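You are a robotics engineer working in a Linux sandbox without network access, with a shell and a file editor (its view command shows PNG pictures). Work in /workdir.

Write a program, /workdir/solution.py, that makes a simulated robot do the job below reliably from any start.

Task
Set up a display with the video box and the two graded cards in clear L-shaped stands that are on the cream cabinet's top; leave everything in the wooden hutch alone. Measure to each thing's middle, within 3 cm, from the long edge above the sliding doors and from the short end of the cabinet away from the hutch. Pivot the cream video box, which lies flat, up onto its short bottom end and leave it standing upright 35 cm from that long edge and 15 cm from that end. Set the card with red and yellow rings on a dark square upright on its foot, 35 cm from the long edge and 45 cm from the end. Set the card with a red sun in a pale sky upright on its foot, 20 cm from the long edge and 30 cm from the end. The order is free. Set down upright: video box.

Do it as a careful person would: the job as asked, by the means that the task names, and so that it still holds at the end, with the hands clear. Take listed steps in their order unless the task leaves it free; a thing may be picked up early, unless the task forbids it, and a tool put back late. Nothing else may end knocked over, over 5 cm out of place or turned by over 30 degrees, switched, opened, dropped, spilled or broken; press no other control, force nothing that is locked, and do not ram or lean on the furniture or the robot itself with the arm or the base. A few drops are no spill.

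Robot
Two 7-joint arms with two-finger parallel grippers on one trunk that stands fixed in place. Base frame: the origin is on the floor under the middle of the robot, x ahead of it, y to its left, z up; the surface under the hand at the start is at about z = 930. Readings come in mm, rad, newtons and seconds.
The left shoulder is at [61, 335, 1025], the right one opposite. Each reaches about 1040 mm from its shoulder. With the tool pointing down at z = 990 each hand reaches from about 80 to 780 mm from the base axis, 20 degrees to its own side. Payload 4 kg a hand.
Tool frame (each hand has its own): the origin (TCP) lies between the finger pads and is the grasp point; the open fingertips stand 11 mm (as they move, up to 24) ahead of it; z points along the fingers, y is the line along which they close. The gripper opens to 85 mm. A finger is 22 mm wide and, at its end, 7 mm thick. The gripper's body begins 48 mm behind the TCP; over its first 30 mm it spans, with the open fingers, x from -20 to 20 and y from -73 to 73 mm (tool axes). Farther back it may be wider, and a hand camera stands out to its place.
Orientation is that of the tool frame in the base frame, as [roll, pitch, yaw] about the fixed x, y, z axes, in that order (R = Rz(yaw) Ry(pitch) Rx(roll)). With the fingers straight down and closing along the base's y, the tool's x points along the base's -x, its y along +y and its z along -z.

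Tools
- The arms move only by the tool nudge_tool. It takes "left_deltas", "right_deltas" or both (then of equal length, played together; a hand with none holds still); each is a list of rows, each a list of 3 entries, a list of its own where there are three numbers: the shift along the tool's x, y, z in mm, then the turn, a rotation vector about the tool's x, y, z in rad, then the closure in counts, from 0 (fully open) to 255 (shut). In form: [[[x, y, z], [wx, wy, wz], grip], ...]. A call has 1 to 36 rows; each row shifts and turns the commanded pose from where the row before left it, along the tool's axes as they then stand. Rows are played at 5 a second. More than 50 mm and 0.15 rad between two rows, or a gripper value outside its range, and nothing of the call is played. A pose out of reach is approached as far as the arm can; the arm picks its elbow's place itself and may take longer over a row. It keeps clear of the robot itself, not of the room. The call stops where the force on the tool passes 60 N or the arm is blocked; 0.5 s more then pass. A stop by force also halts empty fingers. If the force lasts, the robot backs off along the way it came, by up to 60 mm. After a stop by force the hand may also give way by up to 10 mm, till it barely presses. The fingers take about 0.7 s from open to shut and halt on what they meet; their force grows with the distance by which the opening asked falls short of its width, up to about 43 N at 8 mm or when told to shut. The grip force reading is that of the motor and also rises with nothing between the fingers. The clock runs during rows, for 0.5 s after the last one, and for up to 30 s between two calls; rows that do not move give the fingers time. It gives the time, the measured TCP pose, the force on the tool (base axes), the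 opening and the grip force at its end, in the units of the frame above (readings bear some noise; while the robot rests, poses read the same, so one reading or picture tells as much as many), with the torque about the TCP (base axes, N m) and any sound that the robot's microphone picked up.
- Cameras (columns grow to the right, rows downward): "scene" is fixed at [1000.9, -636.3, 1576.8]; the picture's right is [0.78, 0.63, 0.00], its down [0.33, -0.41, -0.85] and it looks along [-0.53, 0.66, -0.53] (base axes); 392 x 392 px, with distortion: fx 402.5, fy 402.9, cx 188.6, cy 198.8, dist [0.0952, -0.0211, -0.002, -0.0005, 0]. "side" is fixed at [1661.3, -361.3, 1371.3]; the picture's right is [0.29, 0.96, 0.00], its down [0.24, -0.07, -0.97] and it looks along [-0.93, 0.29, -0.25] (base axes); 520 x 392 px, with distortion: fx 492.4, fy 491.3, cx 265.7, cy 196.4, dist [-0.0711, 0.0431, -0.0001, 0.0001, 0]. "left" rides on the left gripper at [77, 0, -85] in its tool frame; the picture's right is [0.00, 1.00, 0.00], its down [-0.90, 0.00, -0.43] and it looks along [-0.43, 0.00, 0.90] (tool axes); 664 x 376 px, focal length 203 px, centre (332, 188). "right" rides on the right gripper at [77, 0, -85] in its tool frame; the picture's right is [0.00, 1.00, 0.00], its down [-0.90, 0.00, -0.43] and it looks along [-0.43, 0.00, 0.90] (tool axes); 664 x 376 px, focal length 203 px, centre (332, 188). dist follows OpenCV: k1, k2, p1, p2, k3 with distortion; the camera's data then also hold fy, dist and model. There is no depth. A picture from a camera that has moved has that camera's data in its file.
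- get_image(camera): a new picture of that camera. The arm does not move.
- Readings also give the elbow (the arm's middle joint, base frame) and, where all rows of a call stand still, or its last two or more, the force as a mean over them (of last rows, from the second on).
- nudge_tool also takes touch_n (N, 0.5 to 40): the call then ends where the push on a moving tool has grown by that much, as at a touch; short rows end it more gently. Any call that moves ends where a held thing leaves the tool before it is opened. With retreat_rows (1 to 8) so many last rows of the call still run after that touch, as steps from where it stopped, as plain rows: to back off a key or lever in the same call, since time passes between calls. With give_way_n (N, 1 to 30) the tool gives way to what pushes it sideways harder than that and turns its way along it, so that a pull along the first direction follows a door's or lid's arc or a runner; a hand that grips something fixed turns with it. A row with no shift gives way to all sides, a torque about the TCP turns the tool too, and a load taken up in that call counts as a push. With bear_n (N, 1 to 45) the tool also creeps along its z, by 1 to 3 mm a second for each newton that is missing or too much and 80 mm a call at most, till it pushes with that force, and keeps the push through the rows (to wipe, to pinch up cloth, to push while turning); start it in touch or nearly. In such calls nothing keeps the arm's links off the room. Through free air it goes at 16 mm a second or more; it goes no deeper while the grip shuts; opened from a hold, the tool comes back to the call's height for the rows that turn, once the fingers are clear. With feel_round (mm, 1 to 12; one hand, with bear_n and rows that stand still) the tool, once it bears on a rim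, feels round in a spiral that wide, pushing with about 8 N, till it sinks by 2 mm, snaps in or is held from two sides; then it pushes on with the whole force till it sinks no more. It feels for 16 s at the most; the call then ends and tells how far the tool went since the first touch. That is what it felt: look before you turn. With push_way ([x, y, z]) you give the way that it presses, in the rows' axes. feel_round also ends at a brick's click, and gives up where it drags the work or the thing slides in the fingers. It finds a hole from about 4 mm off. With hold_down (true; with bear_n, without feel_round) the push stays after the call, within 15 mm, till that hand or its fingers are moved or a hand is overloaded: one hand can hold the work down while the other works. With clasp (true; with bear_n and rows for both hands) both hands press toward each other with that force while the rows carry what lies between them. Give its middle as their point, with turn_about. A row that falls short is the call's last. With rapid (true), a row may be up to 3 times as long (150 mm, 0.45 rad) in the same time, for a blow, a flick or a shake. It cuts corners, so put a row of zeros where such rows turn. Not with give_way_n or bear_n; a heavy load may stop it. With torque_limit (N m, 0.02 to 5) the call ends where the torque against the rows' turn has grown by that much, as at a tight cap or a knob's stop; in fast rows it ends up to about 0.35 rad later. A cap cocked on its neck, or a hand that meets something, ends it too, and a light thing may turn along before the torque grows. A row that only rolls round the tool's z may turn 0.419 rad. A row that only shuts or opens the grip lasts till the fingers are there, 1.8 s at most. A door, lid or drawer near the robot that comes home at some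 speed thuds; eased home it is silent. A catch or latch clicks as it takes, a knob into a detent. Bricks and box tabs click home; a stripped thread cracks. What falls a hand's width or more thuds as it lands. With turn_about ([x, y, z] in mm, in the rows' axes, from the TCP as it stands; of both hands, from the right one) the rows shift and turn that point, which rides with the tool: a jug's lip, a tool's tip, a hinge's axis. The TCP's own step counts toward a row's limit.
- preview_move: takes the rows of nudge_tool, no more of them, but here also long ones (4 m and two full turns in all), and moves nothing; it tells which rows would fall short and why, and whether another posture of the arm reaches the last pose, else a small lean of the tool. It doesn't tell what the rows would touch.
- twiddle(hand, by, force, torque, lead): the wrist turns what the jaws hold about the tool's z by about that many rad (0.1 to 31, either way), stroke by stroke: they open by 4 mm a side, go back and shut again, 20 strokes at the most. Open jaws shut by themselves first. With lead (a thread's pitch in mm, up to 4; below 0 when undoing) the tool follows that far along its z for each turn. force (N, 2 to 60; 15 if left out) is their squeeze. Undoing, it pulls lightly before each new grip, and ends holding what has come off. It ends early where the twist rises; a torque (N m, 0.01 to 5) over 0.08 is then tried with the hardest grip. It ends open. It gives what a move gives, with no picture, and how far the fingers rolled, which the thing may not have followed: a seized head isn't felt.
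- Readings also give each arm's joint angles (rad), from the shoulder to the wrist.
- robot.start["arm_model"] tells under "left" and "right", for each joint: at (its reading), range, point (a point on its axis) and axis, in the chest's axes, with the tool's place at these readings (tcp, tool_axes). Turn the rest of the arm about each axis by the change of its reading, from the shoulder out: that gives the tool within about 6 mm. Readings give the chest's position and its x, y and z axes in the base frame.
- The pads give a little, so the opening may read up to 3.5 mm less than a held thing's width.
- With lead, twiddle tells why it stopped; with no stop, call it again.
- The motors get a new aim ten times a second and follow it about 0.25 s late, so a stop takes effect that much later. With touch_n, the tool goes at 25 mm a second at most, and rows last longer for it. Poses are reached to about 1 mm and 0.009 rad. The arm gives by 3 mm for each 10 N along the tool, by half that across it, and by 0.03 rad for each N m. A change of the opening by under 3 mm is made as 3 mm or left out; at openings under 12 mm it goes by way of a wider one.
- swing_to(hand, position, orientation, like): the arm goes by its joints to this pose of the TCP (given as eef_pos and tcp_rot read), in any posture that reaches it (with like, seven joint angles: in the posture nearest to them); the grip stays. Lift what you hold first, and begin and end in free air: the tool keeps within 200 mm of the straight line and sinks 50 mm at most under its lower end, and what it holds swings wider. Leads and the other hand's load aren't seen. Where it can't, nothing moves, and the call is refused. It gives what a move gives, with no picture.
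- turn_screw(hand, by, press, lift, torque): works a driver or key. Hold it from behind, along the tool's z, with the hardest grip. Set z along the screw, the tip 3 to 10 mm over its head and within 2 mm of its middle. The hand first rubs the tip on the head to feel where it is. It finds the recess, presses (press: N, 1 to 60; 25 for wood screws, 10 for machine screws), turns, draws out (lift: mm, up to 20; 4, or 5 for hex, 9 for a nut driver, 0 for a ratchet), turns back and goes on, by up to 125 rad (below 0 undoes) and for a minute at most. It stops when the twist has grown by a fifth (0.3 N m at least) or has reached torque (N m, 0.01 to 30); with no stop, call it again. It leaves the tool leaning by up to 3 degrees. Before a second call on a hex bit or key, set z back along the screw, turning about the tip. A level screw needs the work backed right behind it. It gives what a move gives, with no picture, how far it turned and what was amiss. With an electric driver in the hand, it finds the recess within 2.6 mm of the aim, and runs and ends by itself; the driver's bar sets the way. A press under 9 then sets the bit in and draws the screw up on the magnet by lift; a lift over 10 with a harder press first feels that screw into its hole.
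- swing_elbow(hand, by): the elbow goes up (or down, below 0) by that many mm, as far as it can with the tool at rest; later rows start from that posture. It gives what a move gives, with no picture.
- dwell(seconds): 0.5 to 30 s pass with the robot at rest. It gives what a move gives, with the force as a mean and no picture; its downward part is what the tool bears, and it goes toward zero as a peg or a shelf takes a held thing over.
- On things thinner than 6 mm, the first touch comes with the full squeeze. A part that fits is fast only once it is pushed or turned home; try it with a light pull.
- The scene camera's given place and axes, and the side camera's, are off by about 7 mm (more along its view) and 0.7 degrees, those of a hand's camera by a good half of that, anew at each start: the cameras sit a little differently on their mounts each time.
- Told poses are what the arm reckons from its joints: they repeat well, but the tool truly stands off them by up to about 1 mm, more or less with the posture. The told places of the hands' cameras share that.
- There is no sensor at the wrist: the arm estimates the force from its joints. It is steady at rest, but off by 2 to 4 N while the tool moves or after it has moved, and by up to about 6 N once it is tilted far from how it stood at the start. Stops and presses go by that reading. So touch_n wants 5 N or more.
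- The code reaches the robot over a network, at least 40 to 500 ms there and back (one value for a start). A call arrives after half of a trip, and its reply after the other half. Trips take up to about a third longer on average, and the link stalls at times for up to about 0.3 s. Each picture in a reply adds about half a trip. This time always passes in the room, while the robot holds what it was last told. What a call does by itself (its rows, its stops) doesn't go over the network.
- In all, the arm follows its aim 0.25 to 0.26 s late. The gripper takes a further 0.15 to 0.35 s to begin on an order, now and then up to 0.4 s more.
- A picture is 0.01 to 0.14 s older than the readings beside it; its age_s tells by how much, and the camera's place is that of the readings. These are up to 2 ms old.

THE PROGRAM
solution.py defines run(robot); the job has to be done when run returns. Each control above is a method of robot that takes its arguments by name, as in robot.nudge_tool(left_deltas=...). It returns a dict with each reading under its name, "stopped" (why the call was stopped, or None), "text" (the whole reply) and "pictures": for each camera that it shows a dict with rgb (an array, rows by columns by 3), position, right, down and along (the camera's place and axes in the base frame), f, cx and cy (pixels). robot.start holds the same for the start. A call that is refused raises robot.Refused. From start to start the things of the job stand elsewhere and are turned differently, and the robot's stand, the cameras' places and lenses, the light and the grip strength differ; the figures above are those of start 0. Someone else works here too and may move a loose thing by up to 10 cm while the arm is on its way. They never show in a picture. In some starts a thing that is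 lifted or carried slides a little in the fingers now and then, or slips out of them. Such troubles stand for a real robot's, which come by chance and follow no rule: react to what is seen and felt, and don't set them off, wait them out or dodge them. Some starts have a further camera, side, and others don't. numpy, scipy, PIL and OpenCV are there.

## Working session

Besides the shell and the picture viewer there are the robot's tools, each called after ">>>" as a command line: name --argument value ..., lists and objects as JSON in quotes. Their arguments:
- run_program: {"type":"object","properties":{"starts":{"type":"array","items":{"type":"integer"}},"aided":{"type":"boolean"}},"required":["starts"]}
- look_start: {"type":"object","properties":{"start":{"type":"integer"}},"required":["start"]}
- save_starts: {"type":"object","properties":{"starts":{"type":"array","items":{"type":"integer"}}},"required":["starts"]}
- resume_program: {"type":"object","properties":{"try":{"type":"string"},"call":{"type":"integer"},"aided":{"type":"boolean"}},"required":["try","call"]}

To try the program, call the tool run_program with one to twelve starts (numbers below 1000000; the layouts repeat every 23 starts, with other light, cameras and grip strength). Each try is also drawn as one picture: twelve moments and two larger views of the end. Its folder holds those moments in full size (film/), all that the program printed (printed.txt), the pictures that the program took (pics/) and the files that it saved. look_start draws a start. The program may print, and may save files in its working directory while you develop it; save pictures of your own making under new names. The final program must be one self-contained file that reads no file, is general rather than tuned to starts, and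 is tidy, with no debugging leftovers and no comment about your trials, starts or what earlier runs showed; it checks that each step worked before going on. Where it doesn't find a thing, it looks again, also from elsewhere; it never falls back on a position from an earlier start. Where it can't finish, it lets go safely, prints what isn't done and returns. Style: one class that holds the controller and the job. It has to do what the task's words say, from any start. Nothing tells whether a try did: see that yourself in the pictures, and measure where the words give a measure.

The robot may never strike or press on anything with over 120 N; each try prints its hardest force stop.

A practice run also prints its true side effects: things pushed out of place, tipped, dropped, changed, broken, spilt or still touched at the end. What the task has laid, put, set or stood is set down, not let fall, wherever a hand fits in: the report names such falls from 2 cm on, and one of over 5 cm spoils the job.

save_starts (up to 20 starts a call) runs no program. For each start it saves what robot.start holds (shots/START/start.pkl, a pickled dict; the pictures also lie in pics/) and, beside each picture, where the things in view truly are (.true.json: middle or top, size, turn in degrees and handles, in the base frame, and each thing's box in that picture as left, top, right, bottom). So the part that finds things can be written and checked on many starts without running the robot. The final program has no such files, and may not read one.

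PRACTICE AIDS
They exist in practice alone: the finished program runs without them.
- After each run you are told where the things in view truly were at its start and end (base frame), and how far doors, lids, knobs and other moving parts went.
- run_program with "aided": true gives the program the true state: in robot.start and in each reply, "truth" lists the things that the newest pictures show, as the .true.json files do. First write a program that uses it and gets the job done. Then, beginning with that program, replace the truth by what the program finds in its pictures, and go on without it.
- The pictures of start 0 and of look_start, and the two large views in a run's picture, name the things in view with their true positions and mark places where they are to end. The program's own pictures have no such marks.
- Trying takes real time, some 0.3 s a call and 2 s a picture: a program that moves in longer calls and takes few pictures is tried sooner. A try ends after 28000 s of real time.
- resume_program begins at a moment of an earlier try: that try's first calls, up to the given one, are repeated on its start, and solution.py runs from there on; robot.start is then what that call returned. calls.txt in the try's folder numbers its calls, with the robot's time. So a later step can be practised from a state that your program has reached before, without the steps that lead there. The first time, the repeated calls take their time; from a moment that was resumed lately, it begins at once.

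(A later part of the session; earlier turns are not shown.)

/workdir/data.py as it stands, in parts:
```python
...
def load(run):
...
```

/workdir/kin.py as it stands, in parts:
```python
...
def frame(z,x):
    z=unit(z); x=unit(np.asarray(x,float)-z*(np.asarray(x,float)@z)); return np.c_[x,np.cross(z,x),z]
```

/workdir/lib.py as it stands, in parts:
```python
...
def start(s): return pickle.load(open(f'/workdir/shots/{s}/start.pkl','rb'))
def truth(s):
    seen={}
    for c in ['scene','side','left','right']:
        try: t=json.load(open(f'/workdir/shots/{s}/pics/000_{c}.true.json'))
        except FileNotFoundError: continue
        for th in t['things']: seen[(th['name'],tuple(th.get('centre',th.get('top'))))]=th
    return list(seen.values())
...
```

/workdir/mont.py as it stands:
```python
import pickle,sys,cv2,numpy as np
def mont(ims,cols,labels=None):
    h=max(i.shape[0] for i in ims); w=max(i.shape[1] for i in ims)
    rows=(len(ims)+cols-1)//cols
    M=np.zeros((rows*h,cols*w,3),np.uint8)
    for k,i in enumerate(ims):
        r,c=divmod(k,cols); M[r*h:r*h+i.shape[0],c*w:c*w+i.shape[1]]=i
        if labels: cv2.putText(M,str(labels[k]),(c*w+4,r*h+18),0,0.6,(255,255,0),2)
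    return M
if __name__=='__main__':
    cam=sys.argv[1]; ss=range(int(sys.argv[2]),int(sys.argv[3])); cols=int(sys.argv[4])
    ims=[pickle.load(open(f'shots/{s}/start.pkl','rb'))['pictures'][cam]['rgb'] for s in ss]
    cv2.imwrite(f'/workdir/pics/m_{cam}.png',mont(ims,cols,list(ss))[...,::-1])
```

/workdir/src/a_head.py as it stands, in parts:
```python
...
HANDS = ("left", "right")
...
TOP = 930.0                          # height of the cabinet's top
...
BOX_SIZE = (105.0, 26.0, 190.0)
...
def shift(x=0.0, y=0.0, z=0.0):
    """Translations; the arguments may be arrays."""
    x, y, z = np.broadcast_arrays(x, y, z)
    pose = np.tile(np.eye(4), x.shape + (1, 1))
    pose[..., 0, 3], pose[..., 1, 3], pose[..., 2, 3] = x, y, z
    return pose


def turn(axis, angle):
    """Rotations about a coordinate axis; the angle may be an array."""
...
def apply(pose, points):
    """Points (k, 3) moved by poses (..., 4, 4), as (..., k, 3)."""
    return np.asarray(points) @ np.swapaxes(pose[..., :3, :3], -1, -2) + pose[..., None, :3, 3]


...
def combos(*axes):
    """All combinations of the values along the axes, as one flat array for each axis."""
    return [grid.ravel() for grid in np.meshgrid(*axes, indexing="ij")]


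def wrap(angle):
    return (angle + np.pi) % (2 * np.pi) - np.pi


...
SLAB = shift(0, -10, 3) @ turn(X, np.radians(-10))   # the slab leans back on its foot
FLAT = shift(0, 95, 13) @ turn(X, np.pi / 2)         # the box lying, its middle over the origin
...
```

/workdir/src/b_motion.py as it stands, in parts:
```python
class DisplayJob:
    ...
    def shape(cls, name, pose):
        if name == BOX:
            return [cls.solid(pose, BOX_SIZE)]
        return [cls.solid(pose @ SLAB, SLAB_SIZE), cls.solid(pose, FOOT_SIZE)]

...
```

View /workdir/pics/a.png

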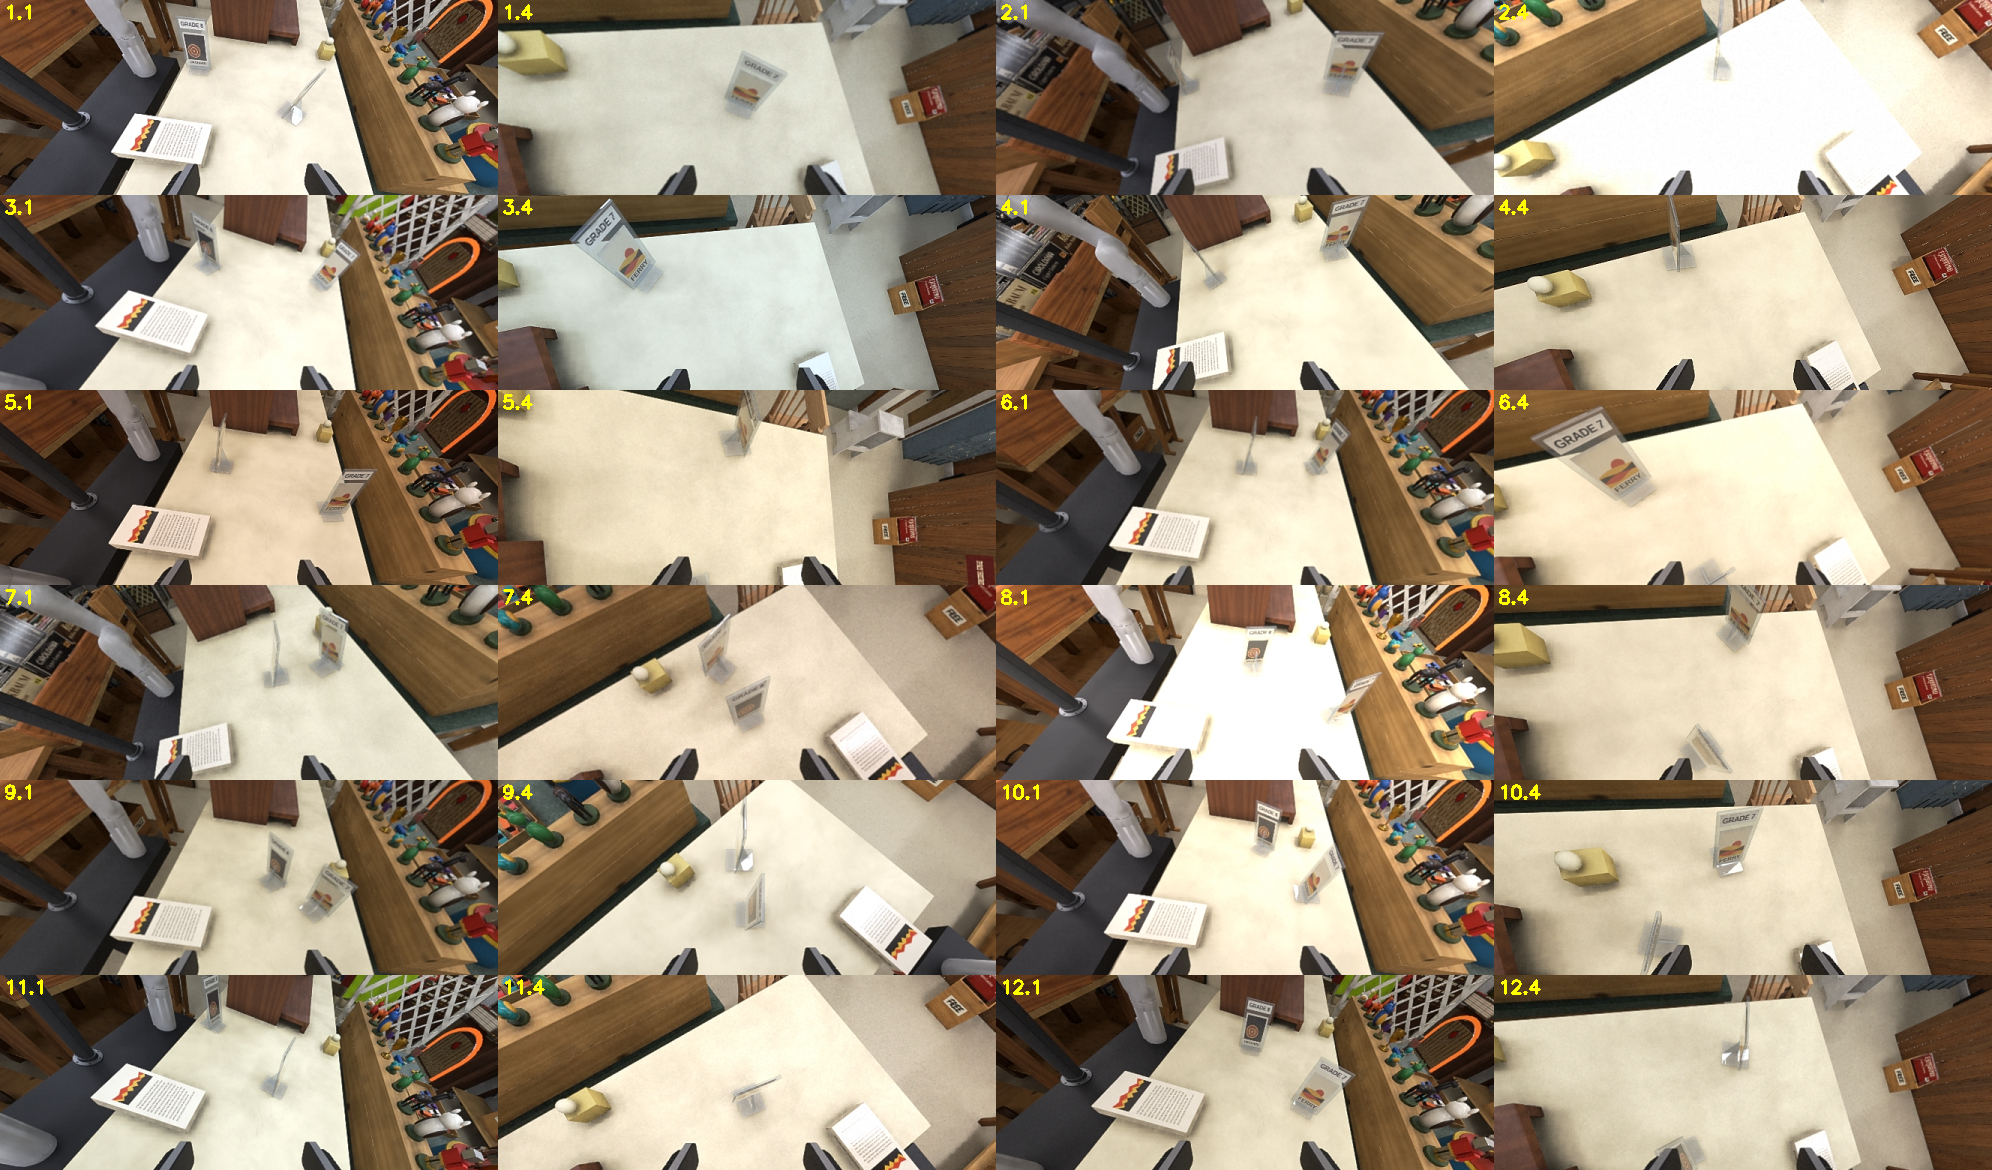

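```bash
cd /workdir && cat > see1.py <<'EOF'
import time,pickle,sys
exec(open('/workdir/src/a_head.py').read())
PAR=dict(pre=0.8,chroma=2.0,eps=0.006,noise=3.0,wide=3.0,dog=1.0,w0=200.0,off=0.0)
BLURS=(4.0,2.0,0.8)

def strokes(frame, corners, sided=False):
    corners = apply(frame, corners)
    pieces = []
    for a, b in zip(corners, corners[1:]):
        count = int(np.linalg.norm(b - a) / 14) + 1
        pieces += [np.r_[a + (b - a) * (k + 0.5) / count, (b - a) / count, -frame[:3, 1] * sided] for k in range(count)]
    return pieces

def panel(frame, width, low, high, sided=True):
    h = width / 2
    return strokes(frame, [(-h, 0, low), (h, 0, low), (h, 0, high), (-h, 0, high), (-h, 0, low)], sided)

def cuboid(size):
    w, d, h = size
    out = []
    for k, (a, b) in enumerate([(w, d), (d, w)] * 2):
        out += panel(turn(Z, k * np.pi / 2) @ shift(y=-b / 2), a, 0, h)
    for z, s in ((h, -1), (0, 1)):
        out += panel(shift(z=z) @ turn(X, s * np.pi / 2), w, -d / 2, d / 2)
    return out

BACK = turn(Z, np.pi)
BOX_EDGES = np.array(cuboid(BOX_SIZE) + panel(BACK @ shift(y=-13), 83, 122, 152)
                     + strokes(shift(y=-13), [(-52, 0, 48), (52, 0, 48)], True))
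CARD_EDGES = np.array(panel(SLAB, 80, 0, 135, False) + panel(shift(z=2) @ turn(X, np.pi / 2), 60, -35, 35, False)
                      + [p for side in (SLAB, SLAB @ BACK) for p in panel(side, 59, 27, 99) + panel(side, 68, 110, 130)])
CAB_EDGES = np.array(strokes(np.eye(4), [(0, 660, 0), (0, 0, 0), (550, 0, 0), (550, 660, 0)])
                     + strokes(np.eye(4), [(60, 670, 250), (60, 670, 0), (270, 670, 0), (270, 670, 250)]))

def view(picture, fingers=True):
    rgb = picture["rgb"]
    lens = np.array([[picture["f"], 0, picture["cx"] - 0.5], [0, picture.get("fy", picture["f"]), picture["cy"] - 0.5], [0, 0, 1]])
    rows, cols = np.indices(rgb.shape[:2])
    free = np.ones(rgb.shape[:2], np.float32)
    if "dist" in picture:
        rgb, free = (cv2.undistort(im, lens, np.array(picture["dist"])) for im in (rgb, free))
    if fingers:
        aside = np.abs(cols - 332)
        free *= (rows < 214) | ((aside < 58) & (rows < 318)) | ((aside > 150) & (rows < 272))
    free = cv2.erode(np.floor(free), np.ones((5, 5)), borderValue=0)
    logs = np.log(cv2.GaussianBlur(rgb.astype(np.float32), (0, 0), PAR['pre']) + 20)
    c = PAR['chroma']
    mixed = logs @ np.float32([[1 / 3, c / 2, c], [1 / 3, c / 2, -c], [1 / 3, -c, 0]])
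    gx, gy = (cv2.Sobel(mixed, -1, k, 1 - k) / 8 for k in (1, 0))
    power = (gx * gx + gy * gy).sum(2)
    floor = PAR['eps'] ** 2 + PAR['noise'] ** 2 * np.percentile(power, 15)
    field = np.dstack([(gy * gy - gx * gx).sum(2), -2 * (gx * gy).sum(2)]) * (free / (power + floor))[..., None]
    fields = []
    for s in BLURS:
        f = cv2.GaussianBlur(field, (0, 0), s) - PAR['dog'] * cv2.GaussianBlur(field, (0, 0), max(s, 2) * PAR['wide'])
        fields.append(np.dstack([f, free]).astype(np.float32))
    return {"place": np.array(picture["position"]), "logs": np.dstack([logs, free]), "fields": fields, "floor": floor ** .5,
            "matrix": lens @ np.array([picture["right"], picture["down"], picture["along"]])}

def match(edges, poses, views, level, detail=False):
    scores = []; det=[]
    middles, steps, normals = (edges[:, k:k + 3].astype(np.float32) for k in (0, 3, 6))
    bias = 1 - np.linalg.norm(normals, axis=1)
    for chunk in np.array_split(poses, len(poses) // 1500 + 1):
        total, weight = 0, 0
        for v in views:
            spin = (v["matrix"] @ chunk[:, :3, :3]).astype(np.float32)
            offset = chunk[:, :3, 3] - v["place"]
            flat = spin.transpose(1, 0, 2)
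            x, y, z = flat @ middles.T + (offset @ v["matrix"].T).T[..., None].astype(np.float32)
            dx, dy, dz = flat @ steps.T
            z = np.maximum(z, 1e-3)
            u, w = x / z, y / z
            du, dw = (dx - u * dz) / z, (dy - w * dz) / z
            eye = -np.einsum("ni,nij->nj", offset, chunk[:, :3, :3]).astype(np.float32)
            facing = (eye @ normals.T - (normals * middles).sum(1)) / np.linalg.norm(eye, axis=1, keepdims=True)
            along, across, free = cv2.split(cv2.remap(v["fields"][level], u, w, cv2.INTER_LINEAR))
            length = np.sqrt(du * du + dw * dw) + 1e-3
            seen = free * np.clip(bias + 4 * facing, 0, 1) * (z > 30)
            t = (seen * (along * (du * du - dw * dw) + across * 2 * du * dw) / length).sum(1)
            wt = (seen * length).sum(1)
            total = total + t; weight = weight + wt
            det.append((t, wt))
        scores.append(total / (weight + PAR['w0']))
    if detail: return det
    return np.concatenate(scores)

def posed(spots, base=np.eye(4)):
    return shift(spots[:, 0], spots[:, 1], TOP) @ turn(Z, spots[:, 2]) @ base

def distinct(spots, scores, count, apart, turned=0.3):
    keep = []
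    order = np.argsort(-scores)[:4000]
    while len(order) and len(keep) < count:
        keep.append(order[0])
        gap = spots[order] - spots[order[0]]
        order = order[(np.hypot(gap[:, 0], gap[:, 1]) > apart) | (np.abs(wrap(gap[:, 2])) > turned)]
    return np.array(keep)

def search(edges, views, spots, step, base=np.eye(4), counts=(40, 12, 12, 12)):
    scores = match(edges[::2], posed(spots, base), views, 0)
    around = np.stack(combos([-1, 0, 1], [-1, 0, 1], [-1, 0, 1]), 1) * step
    for level, count, size in zip((1, 2, 2, 2), counts, (0.5, 0.25, 0.15, 0.08)):
        spots = spots[distinct(spots, scores, count, 15)]
        for _ in range(2):
            trial = spots[:, None] + around * size
            scores = match(edges, posed(trial.reshape(-1, 3), base), views, level).reshape(len(spots), -1)
            spots, scores = trial[np.arange(len(spots)), scores.argmax(1)], scores.max(1)
    keep = distinct(spots, scores, 12, 15)
    return spots[keep], scores[keep]

def tp(t): return np.array([*t['centre'][:2], np.radians(t['yaw'])])
def err(a, b): return f"({np.hypot(*(a-b)[:2]):.0f}mm,{np.degrees(wrap(a[2]-b[2])):.0f}d)"
EOF
cat > t1.py <<'EOF'
from see1 import *
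D=pickle.load(open('d1.pkl','rb'))
for d in D:
    for s in d['surveys'][:1]+d['surveys'][-1:]:
        V=[view(p) for p in s['pics']]; T=s['truth']; c=d['corner']
        t0=time.time()
        grid=np.stack(combos(c[0]+np.arange(10,550,12.),c[1]+np.arange(10,680,12.),np.radians(np.arange(0,360,20))),1)
        sp,sc=search(CARD_EDGES,V,grid,np.array([12,12,0.35]))
        out=[]
        for p,x in list(zip(sp,sc))[:5]:
            k=min(T['cards'],key=lambda t:np.hypot(*(tp(t)-p)[:2])); out.append(f"{x:.2f}{err(p,tp(k))}")
        print(d['run'][9:],s['n'],'cards',' '.join(out),'true',match(CARD_EDGES,posed(np.array([tp(t) for t in T['cards']])),V,2).round(2),f'{time.time()-t0:.0f}s',np.round([v['floor'] for v in V[2:4]],4),flush=True)
EOF
timeout 570 python t1.py
```

```text
start1 3 cards 0.29(0mm,1d) 0.24(2mm,0d) 0.12(24mm,-179d) 0.11(26mm,-178d) 0.10(13mm,180d) true [0.28 0.23] 1s [0.0152 0.0247]
start1 110 cards 0.27(3mm,-0d) 0.22(4mm,1d) 0.11(25mm,176d) 0.11(23mm,-178d) 0.11(256mm,48d) true [0.22 0.16] 1s [0.0177 0.0239]
start2 4 cards 0.24(5mm,-1d) 0.19(1mm,2d) 0.15(305mm,-144d) 0.13(24mm,-179d) 0.12(6mm,-180d) true [0.19 0.15] 1s [0.0164 0.0182]
start2 89 cards 0.26(2mm,-0d) 0.22(4mm,2d) 0.13(378mm,65d) 0.12(20mm,-176d) 0.12(26mm,179d) true [0.25 0.19] 1s [0.0182 0.021 ]
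start3 4 cards 0.26(5mm,-1d) 0.23(5mm,1d) 0.16(11mm,-135d) 0.16(18mm,-164d) 0.13(24mm,7d) true [0.15 0.14] 1s [0.0139 0.0187]
start3 100 cards 0.25(2mm,-1d) 0.25(6mm,-0d) 0.13(25mm,-179d) 0.13(24mm,180d) 0.11(284mm,-104d) true [0.16 0.25] 1s [0.0142 0.0174]
start4 5 cards 0.31(2mm,-2d) 0.24(2mm,-3d) 0.14(19mm,180d) 0.12(20mm,178d) 0.12(65mm,0d) true [0.21 0.27] 1s [0.0136 0.0208]
start4 100 cards 0.30(4mm,-2d) 0.24(3mm,-4d) 0.14(23mm,176d) 0.13(23mm,-179d) 0.10(289mm,-28d) true [0.22 0.2 ] 1s [0.0143 0.0193]
start5 3 cards 0.28(1mm,-1d) 0.28(1mm,-1d) 0.12(286mm,-68d) 0.11(313mm,-14d) 0.11(2mm,179d) true [0.26 0.27] 1s [0.0145 0.028 ]
start5 85 cards 0.28(2mm,1d) 0.23(1mm,0d) 0.15(417mm,-13d) 0.15(24mm,179d) 0.12(2mm,-178d) true [0.22 0.26] 1s [0.017  0.0269]
start6 3 cards 0.23(6mm,2d) 0.22(1mm,0d) 0.13(26mm,-36d) 0.13(24mm,174d) 0.11(24mm,177d) true [0.22 0.13] 1s [0.0167 0.0189]
start6 174 cards 0.22(7mm,1d) 0.21(3mm,-3d) 0.13(8mm,-178d) 0.13(26mm,-89d) 0.13(39mm,-47d) true [0.19 0.11] 1s [0.0164 0.018 ]
start7 4 cards 0.23(2mm,-3d) 0.22(2mm,2d) 0.13(23mm,179d) 0.11(28mm,179d) 0.10(9mm,-172d) true [0.22 0.21] 1s [0.0217 0.0298]
start7 126 cards 0.25(3mm,-1d) 0.21(4mm,1d) 0.12(214mm,-111d) 0.11(25mm,179d) 0.10(24mm,179d) true [0.21 0.15] 1s [0.0242 0.0302]
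start8 3 cards 0.25(2mm,1d) 0.24(4mm,-1d) 0.13(21mm,175d) 0.12(30mm,180d) 0.11(30mm,-45d) true [0.24 0.22] 1s [0.0067 0.0204]
start8 82 cards 0.24(1mm,2d) 0.15(6mm,4d) 0.12(278mm,-126d) 0.12(367mm,150d) 0.12(260mm,159d) true [0.23 0.08] 1s [0.0069 0.0203]
start9 3 cards 0.28(0mm,0d) 0.27(1mm,-0d) 0.15(289mm,-136d) 0.13(1mm,-177d) 0.13(23mm,-173d) true [0.28 0.27] 1s [0.0181 0.0131]
start9 87 cards 0.29(1mm,0d) 0.29(2mm,2d) 0.14(24mm,-178d) 0.13(27mm,180d) 0.13(418mm,-126d) true [0.25 0.28] 1s [0.0198 0.0133]
start10 3 cards 0.29(4mm,2d) 0.26(3mm,1d) 0.14(15mm,-178d) 0.13(5mm,179d) 0.10(28mm,-39d) true [0.21 0.23] 1s [0.0145 0.025 ]
start10 158 cards 0.29(7mm,3d) 0.23(4mm,1d) 0.14(24mm,-177d) 0.13(21mm,178d) 0.11(11mm,-155d) true [0.2 0.2] 1s [0.0168 0.0255]
start11 4 cards 0.30(4mm,-0d) 0.28(5mm,-1d) 0.14(26mm,-178d) 0.14(387mm,-83d) 0.13(23mm,-174d) true [0.2  0.24] 1s [0.014  0.0305]
start11 82 cards 0.30(6mm,-1d) 0.23(3mm,-2d) 0.15(24mm,178d) 0.13(254mm,-12d) 0.12(238mm,-48d) true [0.22 0.16] 1s [0.014 0.028]
start12 4 cards 0.29(4mm,-0d) 0.27(6mm,0d) 0.19(22mm,179d) 0.13(27mm,170d) 0.13(5mm,-152d) true [0.19 0.14] 1s [0.0206 0.0276]
start12 93 cards 0.23(5mm,1d) 0.19(3mm,-0d) 0.12(24mm,177d) 0.11(23mm,176d) 0.10(6mm,144d) true [0.12 0.15] 1s [0.0213 0.0291]
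```

```bash
cd /workdir && cat > t2.py <<'EOF'
from see1 import *
from lib import start,truth
D=pickle.load(open('d1.pkl','rb'))
for s in range(40):
    st=start(s); b=[t for t in truth(s) if t['name']=='video box'][0]; c=np.array([b['centre'][0]-60,b['centre'][1]-180,0])
    V=[view(p,n in HANDS) for n,p in st['pictures'].items()]
    out=[]
    for W in (V,V[:3]):
        grid=np.stack(combos(np.arange(100,700,12.),np.arange(-700,100,12.),np.radians(np.arange(-20,21,2.5))),1)
        sp,sc=search(CAB_EDGES,W,grid,np.array([12,12,0.04]))
        out+=[f"{x:.2f}{err(p,c)}" for p,x in list(zip(sp,sc))[:3]]+['|']
    print(s,' '.join(out))
for d in D:
    for s in d['surveys'][:1]+d['surveys'][-1:]:
        V=[view(p) for p in s['pics']]; T=s['truth']; c=d['corner']
        grid=np.stack(combos(c[0]+np.arange(-48,49,8.),c[1]+np.arange(-48,49,8.),np.radians(np.arange(-4,5,1))),1)
        sp,sc=search(CAB_EDGES,V,grid,np.array([8,8,0.02]))
        print(d['run'][9:],s['n'],'cab',' '.join(f"{x:.2f}{(p[:2]-c).round()}{np.degrees(p[2]):.1f}" for p,x in list(zip(sp,sc))[:2]),end=' ')
        grid=np.stack(combos(c[0]+np.arange(-10,550,12.),c[1]+np.arange(10,680,12.),np.radians(np.arange(0,360,12))),1)
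        for nm,base in (('flat',FLAT),('up',np.eye(4))):
            sp,sc=search(BOX_EDGES,V,grid,np.array([12,12,0.2]),base)
            print('|',nm,' '.join(f"{x:.2f}{err(p,tp(T['box']))}" for p,x in list(zip(sp,sc))[:3]),end=' ')
        print('tilt',T['box']['tilt'],flush=True)
EOF
timeout 570 python t2.py
```

```text
0 0.17(4mm,0d) 0.15(14mm,-1d) 0.11(237mm,1d) | 0.15(22mm,1d) 0.14(239mm,-0d) 0.14(458mm,-0d) |
1 0.26(4mm,0d) 0.18(32mm,0d) 0.18(12mm,0d) | 0.24(5mm,1d) 0.23(15mm,0d) 0.23(247mm,0d) |
2 0.19(2mm,1d) 0.14(22mm,2d) 0.13(51mm,5d) | 0.28(1mm,1d) 0.18(261mm,1d) 0.17(242mm,0d) |
3 0.26(6mm,-0d) 0.22(238mm,1d) 0.22(37mm,-0d) | 0.25(237mm,1d) 0.24(18mm,0d) 0.23(200mm,1d) |
4 0.25(4mm,0d) 0.21(245mm,-0d) 0.20(264mm,-0d) | 0.24(5mm,0d) 0.21(245mm,-0d) 0.21(25mm,0d) |
5 0.22(3mm,0d) 0.21(234mm,0d) 0.20(118mm,1d) | 0.29(2mm,0d) 0.25(234mm,0d) 0.23(317mm,0d) |
6 0.25(8mm,1d) 0.15(28mm,1d) 0.15(23mm,-1d) | 0.24(9mm,1d) 0.17(12mm,1d) 0.15(247mm,0d) |
7 0.29(1mm,-0d) 0.22(71mm,0d) 0.20(248mm,0d) | 0.23(70mm,0d) 0.23(1mm,0d) 0.21(33mm,0d) |
8 0.31(3mm,0d) 0.21(258mm,0d) 0.20(355mm,1d) | 0.28(4mm,0d) 0.24(257mm,0d) 0.24(239mm,0d) |
9 0.23(5mm,1d) 0.20(244mm,0d) 0.20(310mm,0d) | 0.20(16mm,0d) 0.20(244mm,0d) 0.16(365mm,0d) |
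10 0.29(4mm,0d) 0.19(246mm,-0d) 0.19(302mm,-0d) | 0.35(4mm,0d) 0.30(244mm,0d) 0.29(209mm,-0d) |
11 0.20(7mm,-0d) 0.15(30mm,0d) 0.14(30mm,0d) | 0.20(91mm,0d) 0.19(12mm,-0d) 0.18(29mm,0d) |
12 0.22(5mm,1d) 0.17(190mm,1d) 0.16(242mm,1d) | 0.25(5mm,1d) 0.20(242mm,1d) 0.18(296mm,1d) |
13 0.19(4mm,1d) 0.14(258mm,0d) 0.14(310mm,-0d) | 0.20(4mm,1d) 0.19(352mm,0d) 0.19(314mm,-0d) |
14 0.36(3mm,0d) 0.27(36mm,0d) 0.23(232mm,0d) | 0.31(3mm,0d) 0.26(243mm,0d) 0.25(196mm,0d) |
15 0.23(12mm,0d) 0.19(46mm,1d) 0.14(202mm,2d) | 0.26(14mm,0d) 0.18(199mm,0d) 0.16(250mm,0d) |
16 0.30(4mm,-0d) 0.22(248mm,-1d) 0.21(33mm,-1d) | 0.27(1mm,-0d) 0.25(248mm,-1d) 0.22(24mm,-1d) |
17 0.21(12mm,-0d) 0.18(231mm,-0d) 0.17(202mm,-0d) | 0.22(231mm,-0d) 0.20(202mm,-0d) 0.20(324mm,-0d) |
18 0.27(243mm,0d) 0.24(346mm,-0d) 0.24(392mm,-0d) | 0.32(241mm,-0d) 0.29(340mm,0d) 0.29(401mm,-0d) |
19 0.26(1mm,0d) 0.16(15mm,-1d) 0.15(99mm,-0d) | 0.21(4mm,1d) 0.18(18mm,-1d) 0.16(100mm,-0d) |
20 0.23(6mm,0d) 0.17(259mm,0d) 0.16(295mm,0d) | 0.33(5mm,0d) 0.24(241mm,0d) 0.24(216mm,0d) |
21 0.20(2mm,0d) 0.16(95mm,0d) 0.14(245mm,0d) | 0.29(0mm,1d) 0.22(245mm,0d) 0.19(285mm,0d) |
22 0.14(17mm,-0d) 0.11(211mm,0d) 0.11(7mm,1d) | 0.19(4mm,0d) 0.16(13mm,0d) 0.15(258mm,0d) |
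23 0.22(27mm,1d) 0.20(11mm,1d) 0.17(240mm,1d) | 0.26(27mm,1d) 0.23(392mm,0d) 0.23(241mm,1d) |
24 0.27(8mm,0d) 0.26(242mm,0d) 0.25(215mm,0d) | 0.29(242mm,0d) 0.28(215mm,0d) 0.26(320mm,-0d) |
25 0.26(3mm,-0d) 0.19(241mm,0d) 0.16(316mm,1d) | 0.23(3mm,-0d) 0.17(242mm,0d) 0.16(167mm,-0d) |
26 0.14(239mm,-0d) 0.13(340mm,0d) 0.13(9mm,0d) | 0.16(10mm,1d) 0.15(405mm,-0d) 0.15(84mm,0d) |
27 0.28(4mm,0d) 0.22(239mm,0d) 0.20(369mm,0d) | 0.30(8mm,1d) 0.28(239mm,0d) 0.28(371mm,0d) |
28 0.32(9mm,0d) 0.24(357mm,-0d) 0.24(418mm,-0d) | 0.35(11mm,0d) 0.27(357mm,-0d) 0.27(251mm,-0d) |
29 0.25(5mm,0d) 0.19(38mm,0d) 0.16(298mm,0d) | 0.23(6mm,-0d) 0.21(241mm,0d) 0.19(213mm,0d) |
30 0.18(6mm,0d) 0.15(22mm,0d) 0.14(255mm,0d) | 0.24(5mm,0d) 0.19(87mm,0d) 0.15(211mm,0d) |
31 0.16(12mm,0d) 0.14(246mm,0d) 0.13(32mm,3d) | 0.21(246mm,0d) 0.19(207mm,0d) 0.18(7mm,0d) |
32 0.24(4mm,-0d) 0.15(13mm,-2d) 0.13(59mm,-1d) | 0.20(7mm,0d) 0.16(237mm,0d) 0.16(28mm,0d) |
33 0.18(21mm,0d) 0.12(148mm,0d) 0.11(278mm,0d) | 0.18(13mm,-0d) 0.15(242mm,0d) 0.14(148mm,0d) |
34 0.23(0mm,0d) 0.17(97mm,0d) 0.15(188mm,-2d) | 0.18(1mm,0d) 0.16(96mm,0d) 0.15(22mm,-0d) |
35 0.25(3mm,-0d) 0.16(18mm,0d) 0.15(256mm,1d) | 0.27(2mm,0d) 0.17(254mm,1d) 0.17(30mm,0d) |
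36 0.24(5mm,0d) 0.23(246mm,0d) 0.22(356mm,-0d) | 0.31(13mm,0d) 0.30(246mm,-0d) 0.28(355mm,-0d) |
37 0.22(7mm,0d) 0.14(11mm,-0d) 0.14(315mm,0d) | 0.30(7mm,0d) 0.21(254mm,0d) 0.19(312mm,0d) |
38 0.29(2mm,-0d) 0.18(30mm,-0d) 0.18(242mm,-0d) | 0.27(5mm,1d) 0.20(242mm,-0d) 0.16(220mm,-1d) |
39 0.29(7mm,0d) 0.17(318mm,0d) 0.17(57mm,0d) | 0.25(8mm,0d) 0.20(250mm,-0d) 0.19(316mm,-0d) |
start1 3 cab 0.28[5. 2.]0.6 0.18[-10.   5.]-0.7 | flat 0.38(2mm,0d) 0.31(1mm,-180d) 0.26(83mm,-179d) | up 0.17(564mm,75d) 0.16(557mm,-113d) 0.14(502mm,-98d) tilt 90
start1 110 cab 0.35[5. 2.]0.4 0.21[  2. -34.]-0.2 | flat 0.09(190mm,-147d) 0.08(292mm,29d) 0.08(292mm,-148d) | up 0.18(4mm,-1d) 0.17(524mm,16d) 0.16(534mm,-154d) tilt 0
start2 4 cab 0.28[-1.  2.]0.2 0.20[16. -3.]1.6 | flat 0.29(2mm,0d) 0.23(2mm,180d) 0.20(68mm,2d) | up 0.14(383mm,157d) 0.13(420mm,145d) 0.13(420mm,-35d) tilt 90
start2 89 cab 0.31[-3.  1.]-0.4 0.16[28. -6.]2.4 | flat 0.11(308mm,-112d) 0.10(308mm,68d) 0.10(316mm,68d) | up 0.22(9mm,1d) 0.18(9mm,-179d) 0.16(111mm,-1d) tilt 0
start3 4 cab 0.24[5. 5.]0.0 0.15[25. -5.]1.8 | flat 0.28(4mm,-0d) 0.24(4mm,179d) 0.16(24mm,180d) | up 0.17(678mm,-136d) 0.16(696mm,41d) 0.15(621mm,150d) tilt 90
start3 100 cab 0.27[3. 5.]-0.3 0.16[35. -8.]2.5 | flat 0.11(298mm,10d) 0.11(298mm,-170d) 0.10(266mm,99d) | up 0.17(189mm,-174d) 0.17(190mm,6d) 0.16(5mm,1d) tilt 0
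start4 5 cab 0.26[1. 4.]0.2 0.13[ 1. 42.]0.3 | flat 0.19(5mm,-1d) 0.17(3mm,180d) 0.16(87mm,-176d) | up 0.15(582mm,-167d) 0.14(547mm,71d) 0.14(441mm,-33d) tilt 90
start4 100 cab 0.25[-1.  3.]-0.2 0.16[-18.   9.]-1.9 | flat 0.12(305mm,32d) 0.10(306mm,-147d) 0.09(303mm,33d) | up 0.25(2mm,0d) 0.20(2mm,180d) 0.16(188mm,-165d) tilt 0
start5 3 cab 0.30[-3.  1.]0.1 0.21[16. -2.]1.4 | flat 0.31(3mm,1d) 0.26(4mm,180d) 0.19(30mm,180d) | up 0.16(417mm,-31d) 0.16(381mm,146d) 0.15(359mm,178d) tilt 90
start5 85 cab 0.34[-3.  1.]0.1 0.18[-3. 37.]0.3 | flat 0.11(304mm,71d) 0.11(304mm,-109d) 0.09(314mm,71d) | up 0.25(2mm,-3d) 0.20(2mm,176d) 0.19(638mm,-104d) tilt 0
start6 3 cab 0.25[-1.  3.]-0.2 0.19[ -1. -23.]-0.5 | flat 0.23(7mm,0d) 0.21(6mm,180d) 0.15(37mm,-0d) | up 0.17(568mm,85d) 0.15(567mm,-17d) 0.15(548mm,3d) tilt 90
start6 174 cab 0.28[3. 2.]0.3 0.21[  1. -33.]-0.4 | flat 0.08(493mm,-1d) 0.08(189mm,35d) 0.08(110mm,-72d) | up 0.25(6mm,-0d) 0.21(6mm,179d) 0.16(122mm,-28d) tilt 0
start7 4 cab 0.33[-1.  2.]0.1 0.17[-1. 56.]0.2 | flat 0.22(0mm,-0d) 0.18(0mm,180d) 0.16(64mm,-1d) | up 0.15(488mm,1d) 0.15(489mm,-144d) 0.15(554mm,-110d) tilt 90
start7 126 cab 0.32[-1.  2.]0.0 0.19[-1. 43.]-0.0 | flat 0.07(395mm,-111d) 0.07(67mm,-89d) 0.06(398mm,64d) | up 0.31(1mm,-1d) 0.25(1mm,179d) 0.18(527mm,58d) tilt 0
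start8 3 cab 0.28[-3.  1.]0.1 0.16[ 0. 48.]-0.1 | flat 0.31(1mm,-0d) 0.25(0mm,180d) 0.22(83mm,-179d) | up 0.19(570mm,88d) 0.16(493mm,-60d) 0.16(467mm,-51d) tilt 90
start8 82 cab 0.29[-3.  2.]-0.2 0.18[ -6. -31.]-1.1 | flat 0.08(303mm,-150d) 0.08(303mm,30d) 0.08(55mm,-0d) | up 0.23(1mm,-2d) 0.21(103mm,-45d) 0.19(103mm,136d) tilt 0
start9 3 cab 0.35[4. 0.]0.5 0.17[ 4. 46.]0.6 | flat 0.33(2mm,1d) 0.27(1mm,-180d) 0.18(27mm,-180d) | up 0.22(498mm,-88d) 0.20(500mm,90d) 0.20(479mm,-70d) tilt 90
start9 87 cab 0.36[ 4. -1.]0.6 0.20[ 24. -10.]2.4 | flat 0.09(564mm,101d) 0.09(297mm,10d) 0.09(297mm,-170d) | up 0.30(1mm,-0d) 0.26(1mm,179d) 0.22(630mm,-167d) tilt 0
start10 3 cab 0.25[1. 0.]0.7 0.14[16. -5.]2.0 | flat 0.29(5mm,1d) 0.23(4mm,-179d) 0.16(31mm,-179d) | up 0.19(508mm,-89d) 0.17(513mm,87d) 0.14(467mm,-42d) tilt 90
start10 158 cab 0.30[-1.  1.]0.5 0.16[16. -3.]2.0 | flat 0.11(573mm,120d) 0.10(573mm,-60d) 0.07(595mm,124d) | up 0.20(3mm,2d) 0.18(638mm,-142d) 0.17(635mm,34d) tilt 0
start11 4 cab 0.35[-1.  5.]-0.2 0.18[ -2. -27.]-0.7 | flat 0.32(2mm,-1d) 0.29(2mm,179d) 0.21(16mm,1d) | up 0.18(442mm,1d) 0.16(388mm,-41d) 0.16(402mm,95d) tilt 90
start11 82 cab 0.34[0. 5.]-0.1 0.19[16. -8.]1.8 | flat 0.09(535mm,-95d) 0.09(536mm,85d) 0.07(515mm,88d) | up 0.36(3mm,-0d) 0.30(3mm,180d) 0.17(529mm,57d) tilt 0
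start12 4 cab 0.21[2. 5.]-0.6 0.16[ 2. 40.]-0.8 | flat 0.26(3mm,-1d) 0.23(3mm,179d) 0.17(25mm,180d) | up 0.16(373mm,-10d) 0.14(564mm,104d) 0.13(379mm,165d) tilt 90
start12 93 cab 0.24[ 1. -5.]-0.5 0.17[  1. -46.]-0.8 | flat 0.10(140mm,-169d) 0.10(140mm,10d) 0.10(135mm,11d) | up 0.20(4mm,-0d) 0.19(4mm,-180d) 0.17(538mm,21d) tilt 0
```

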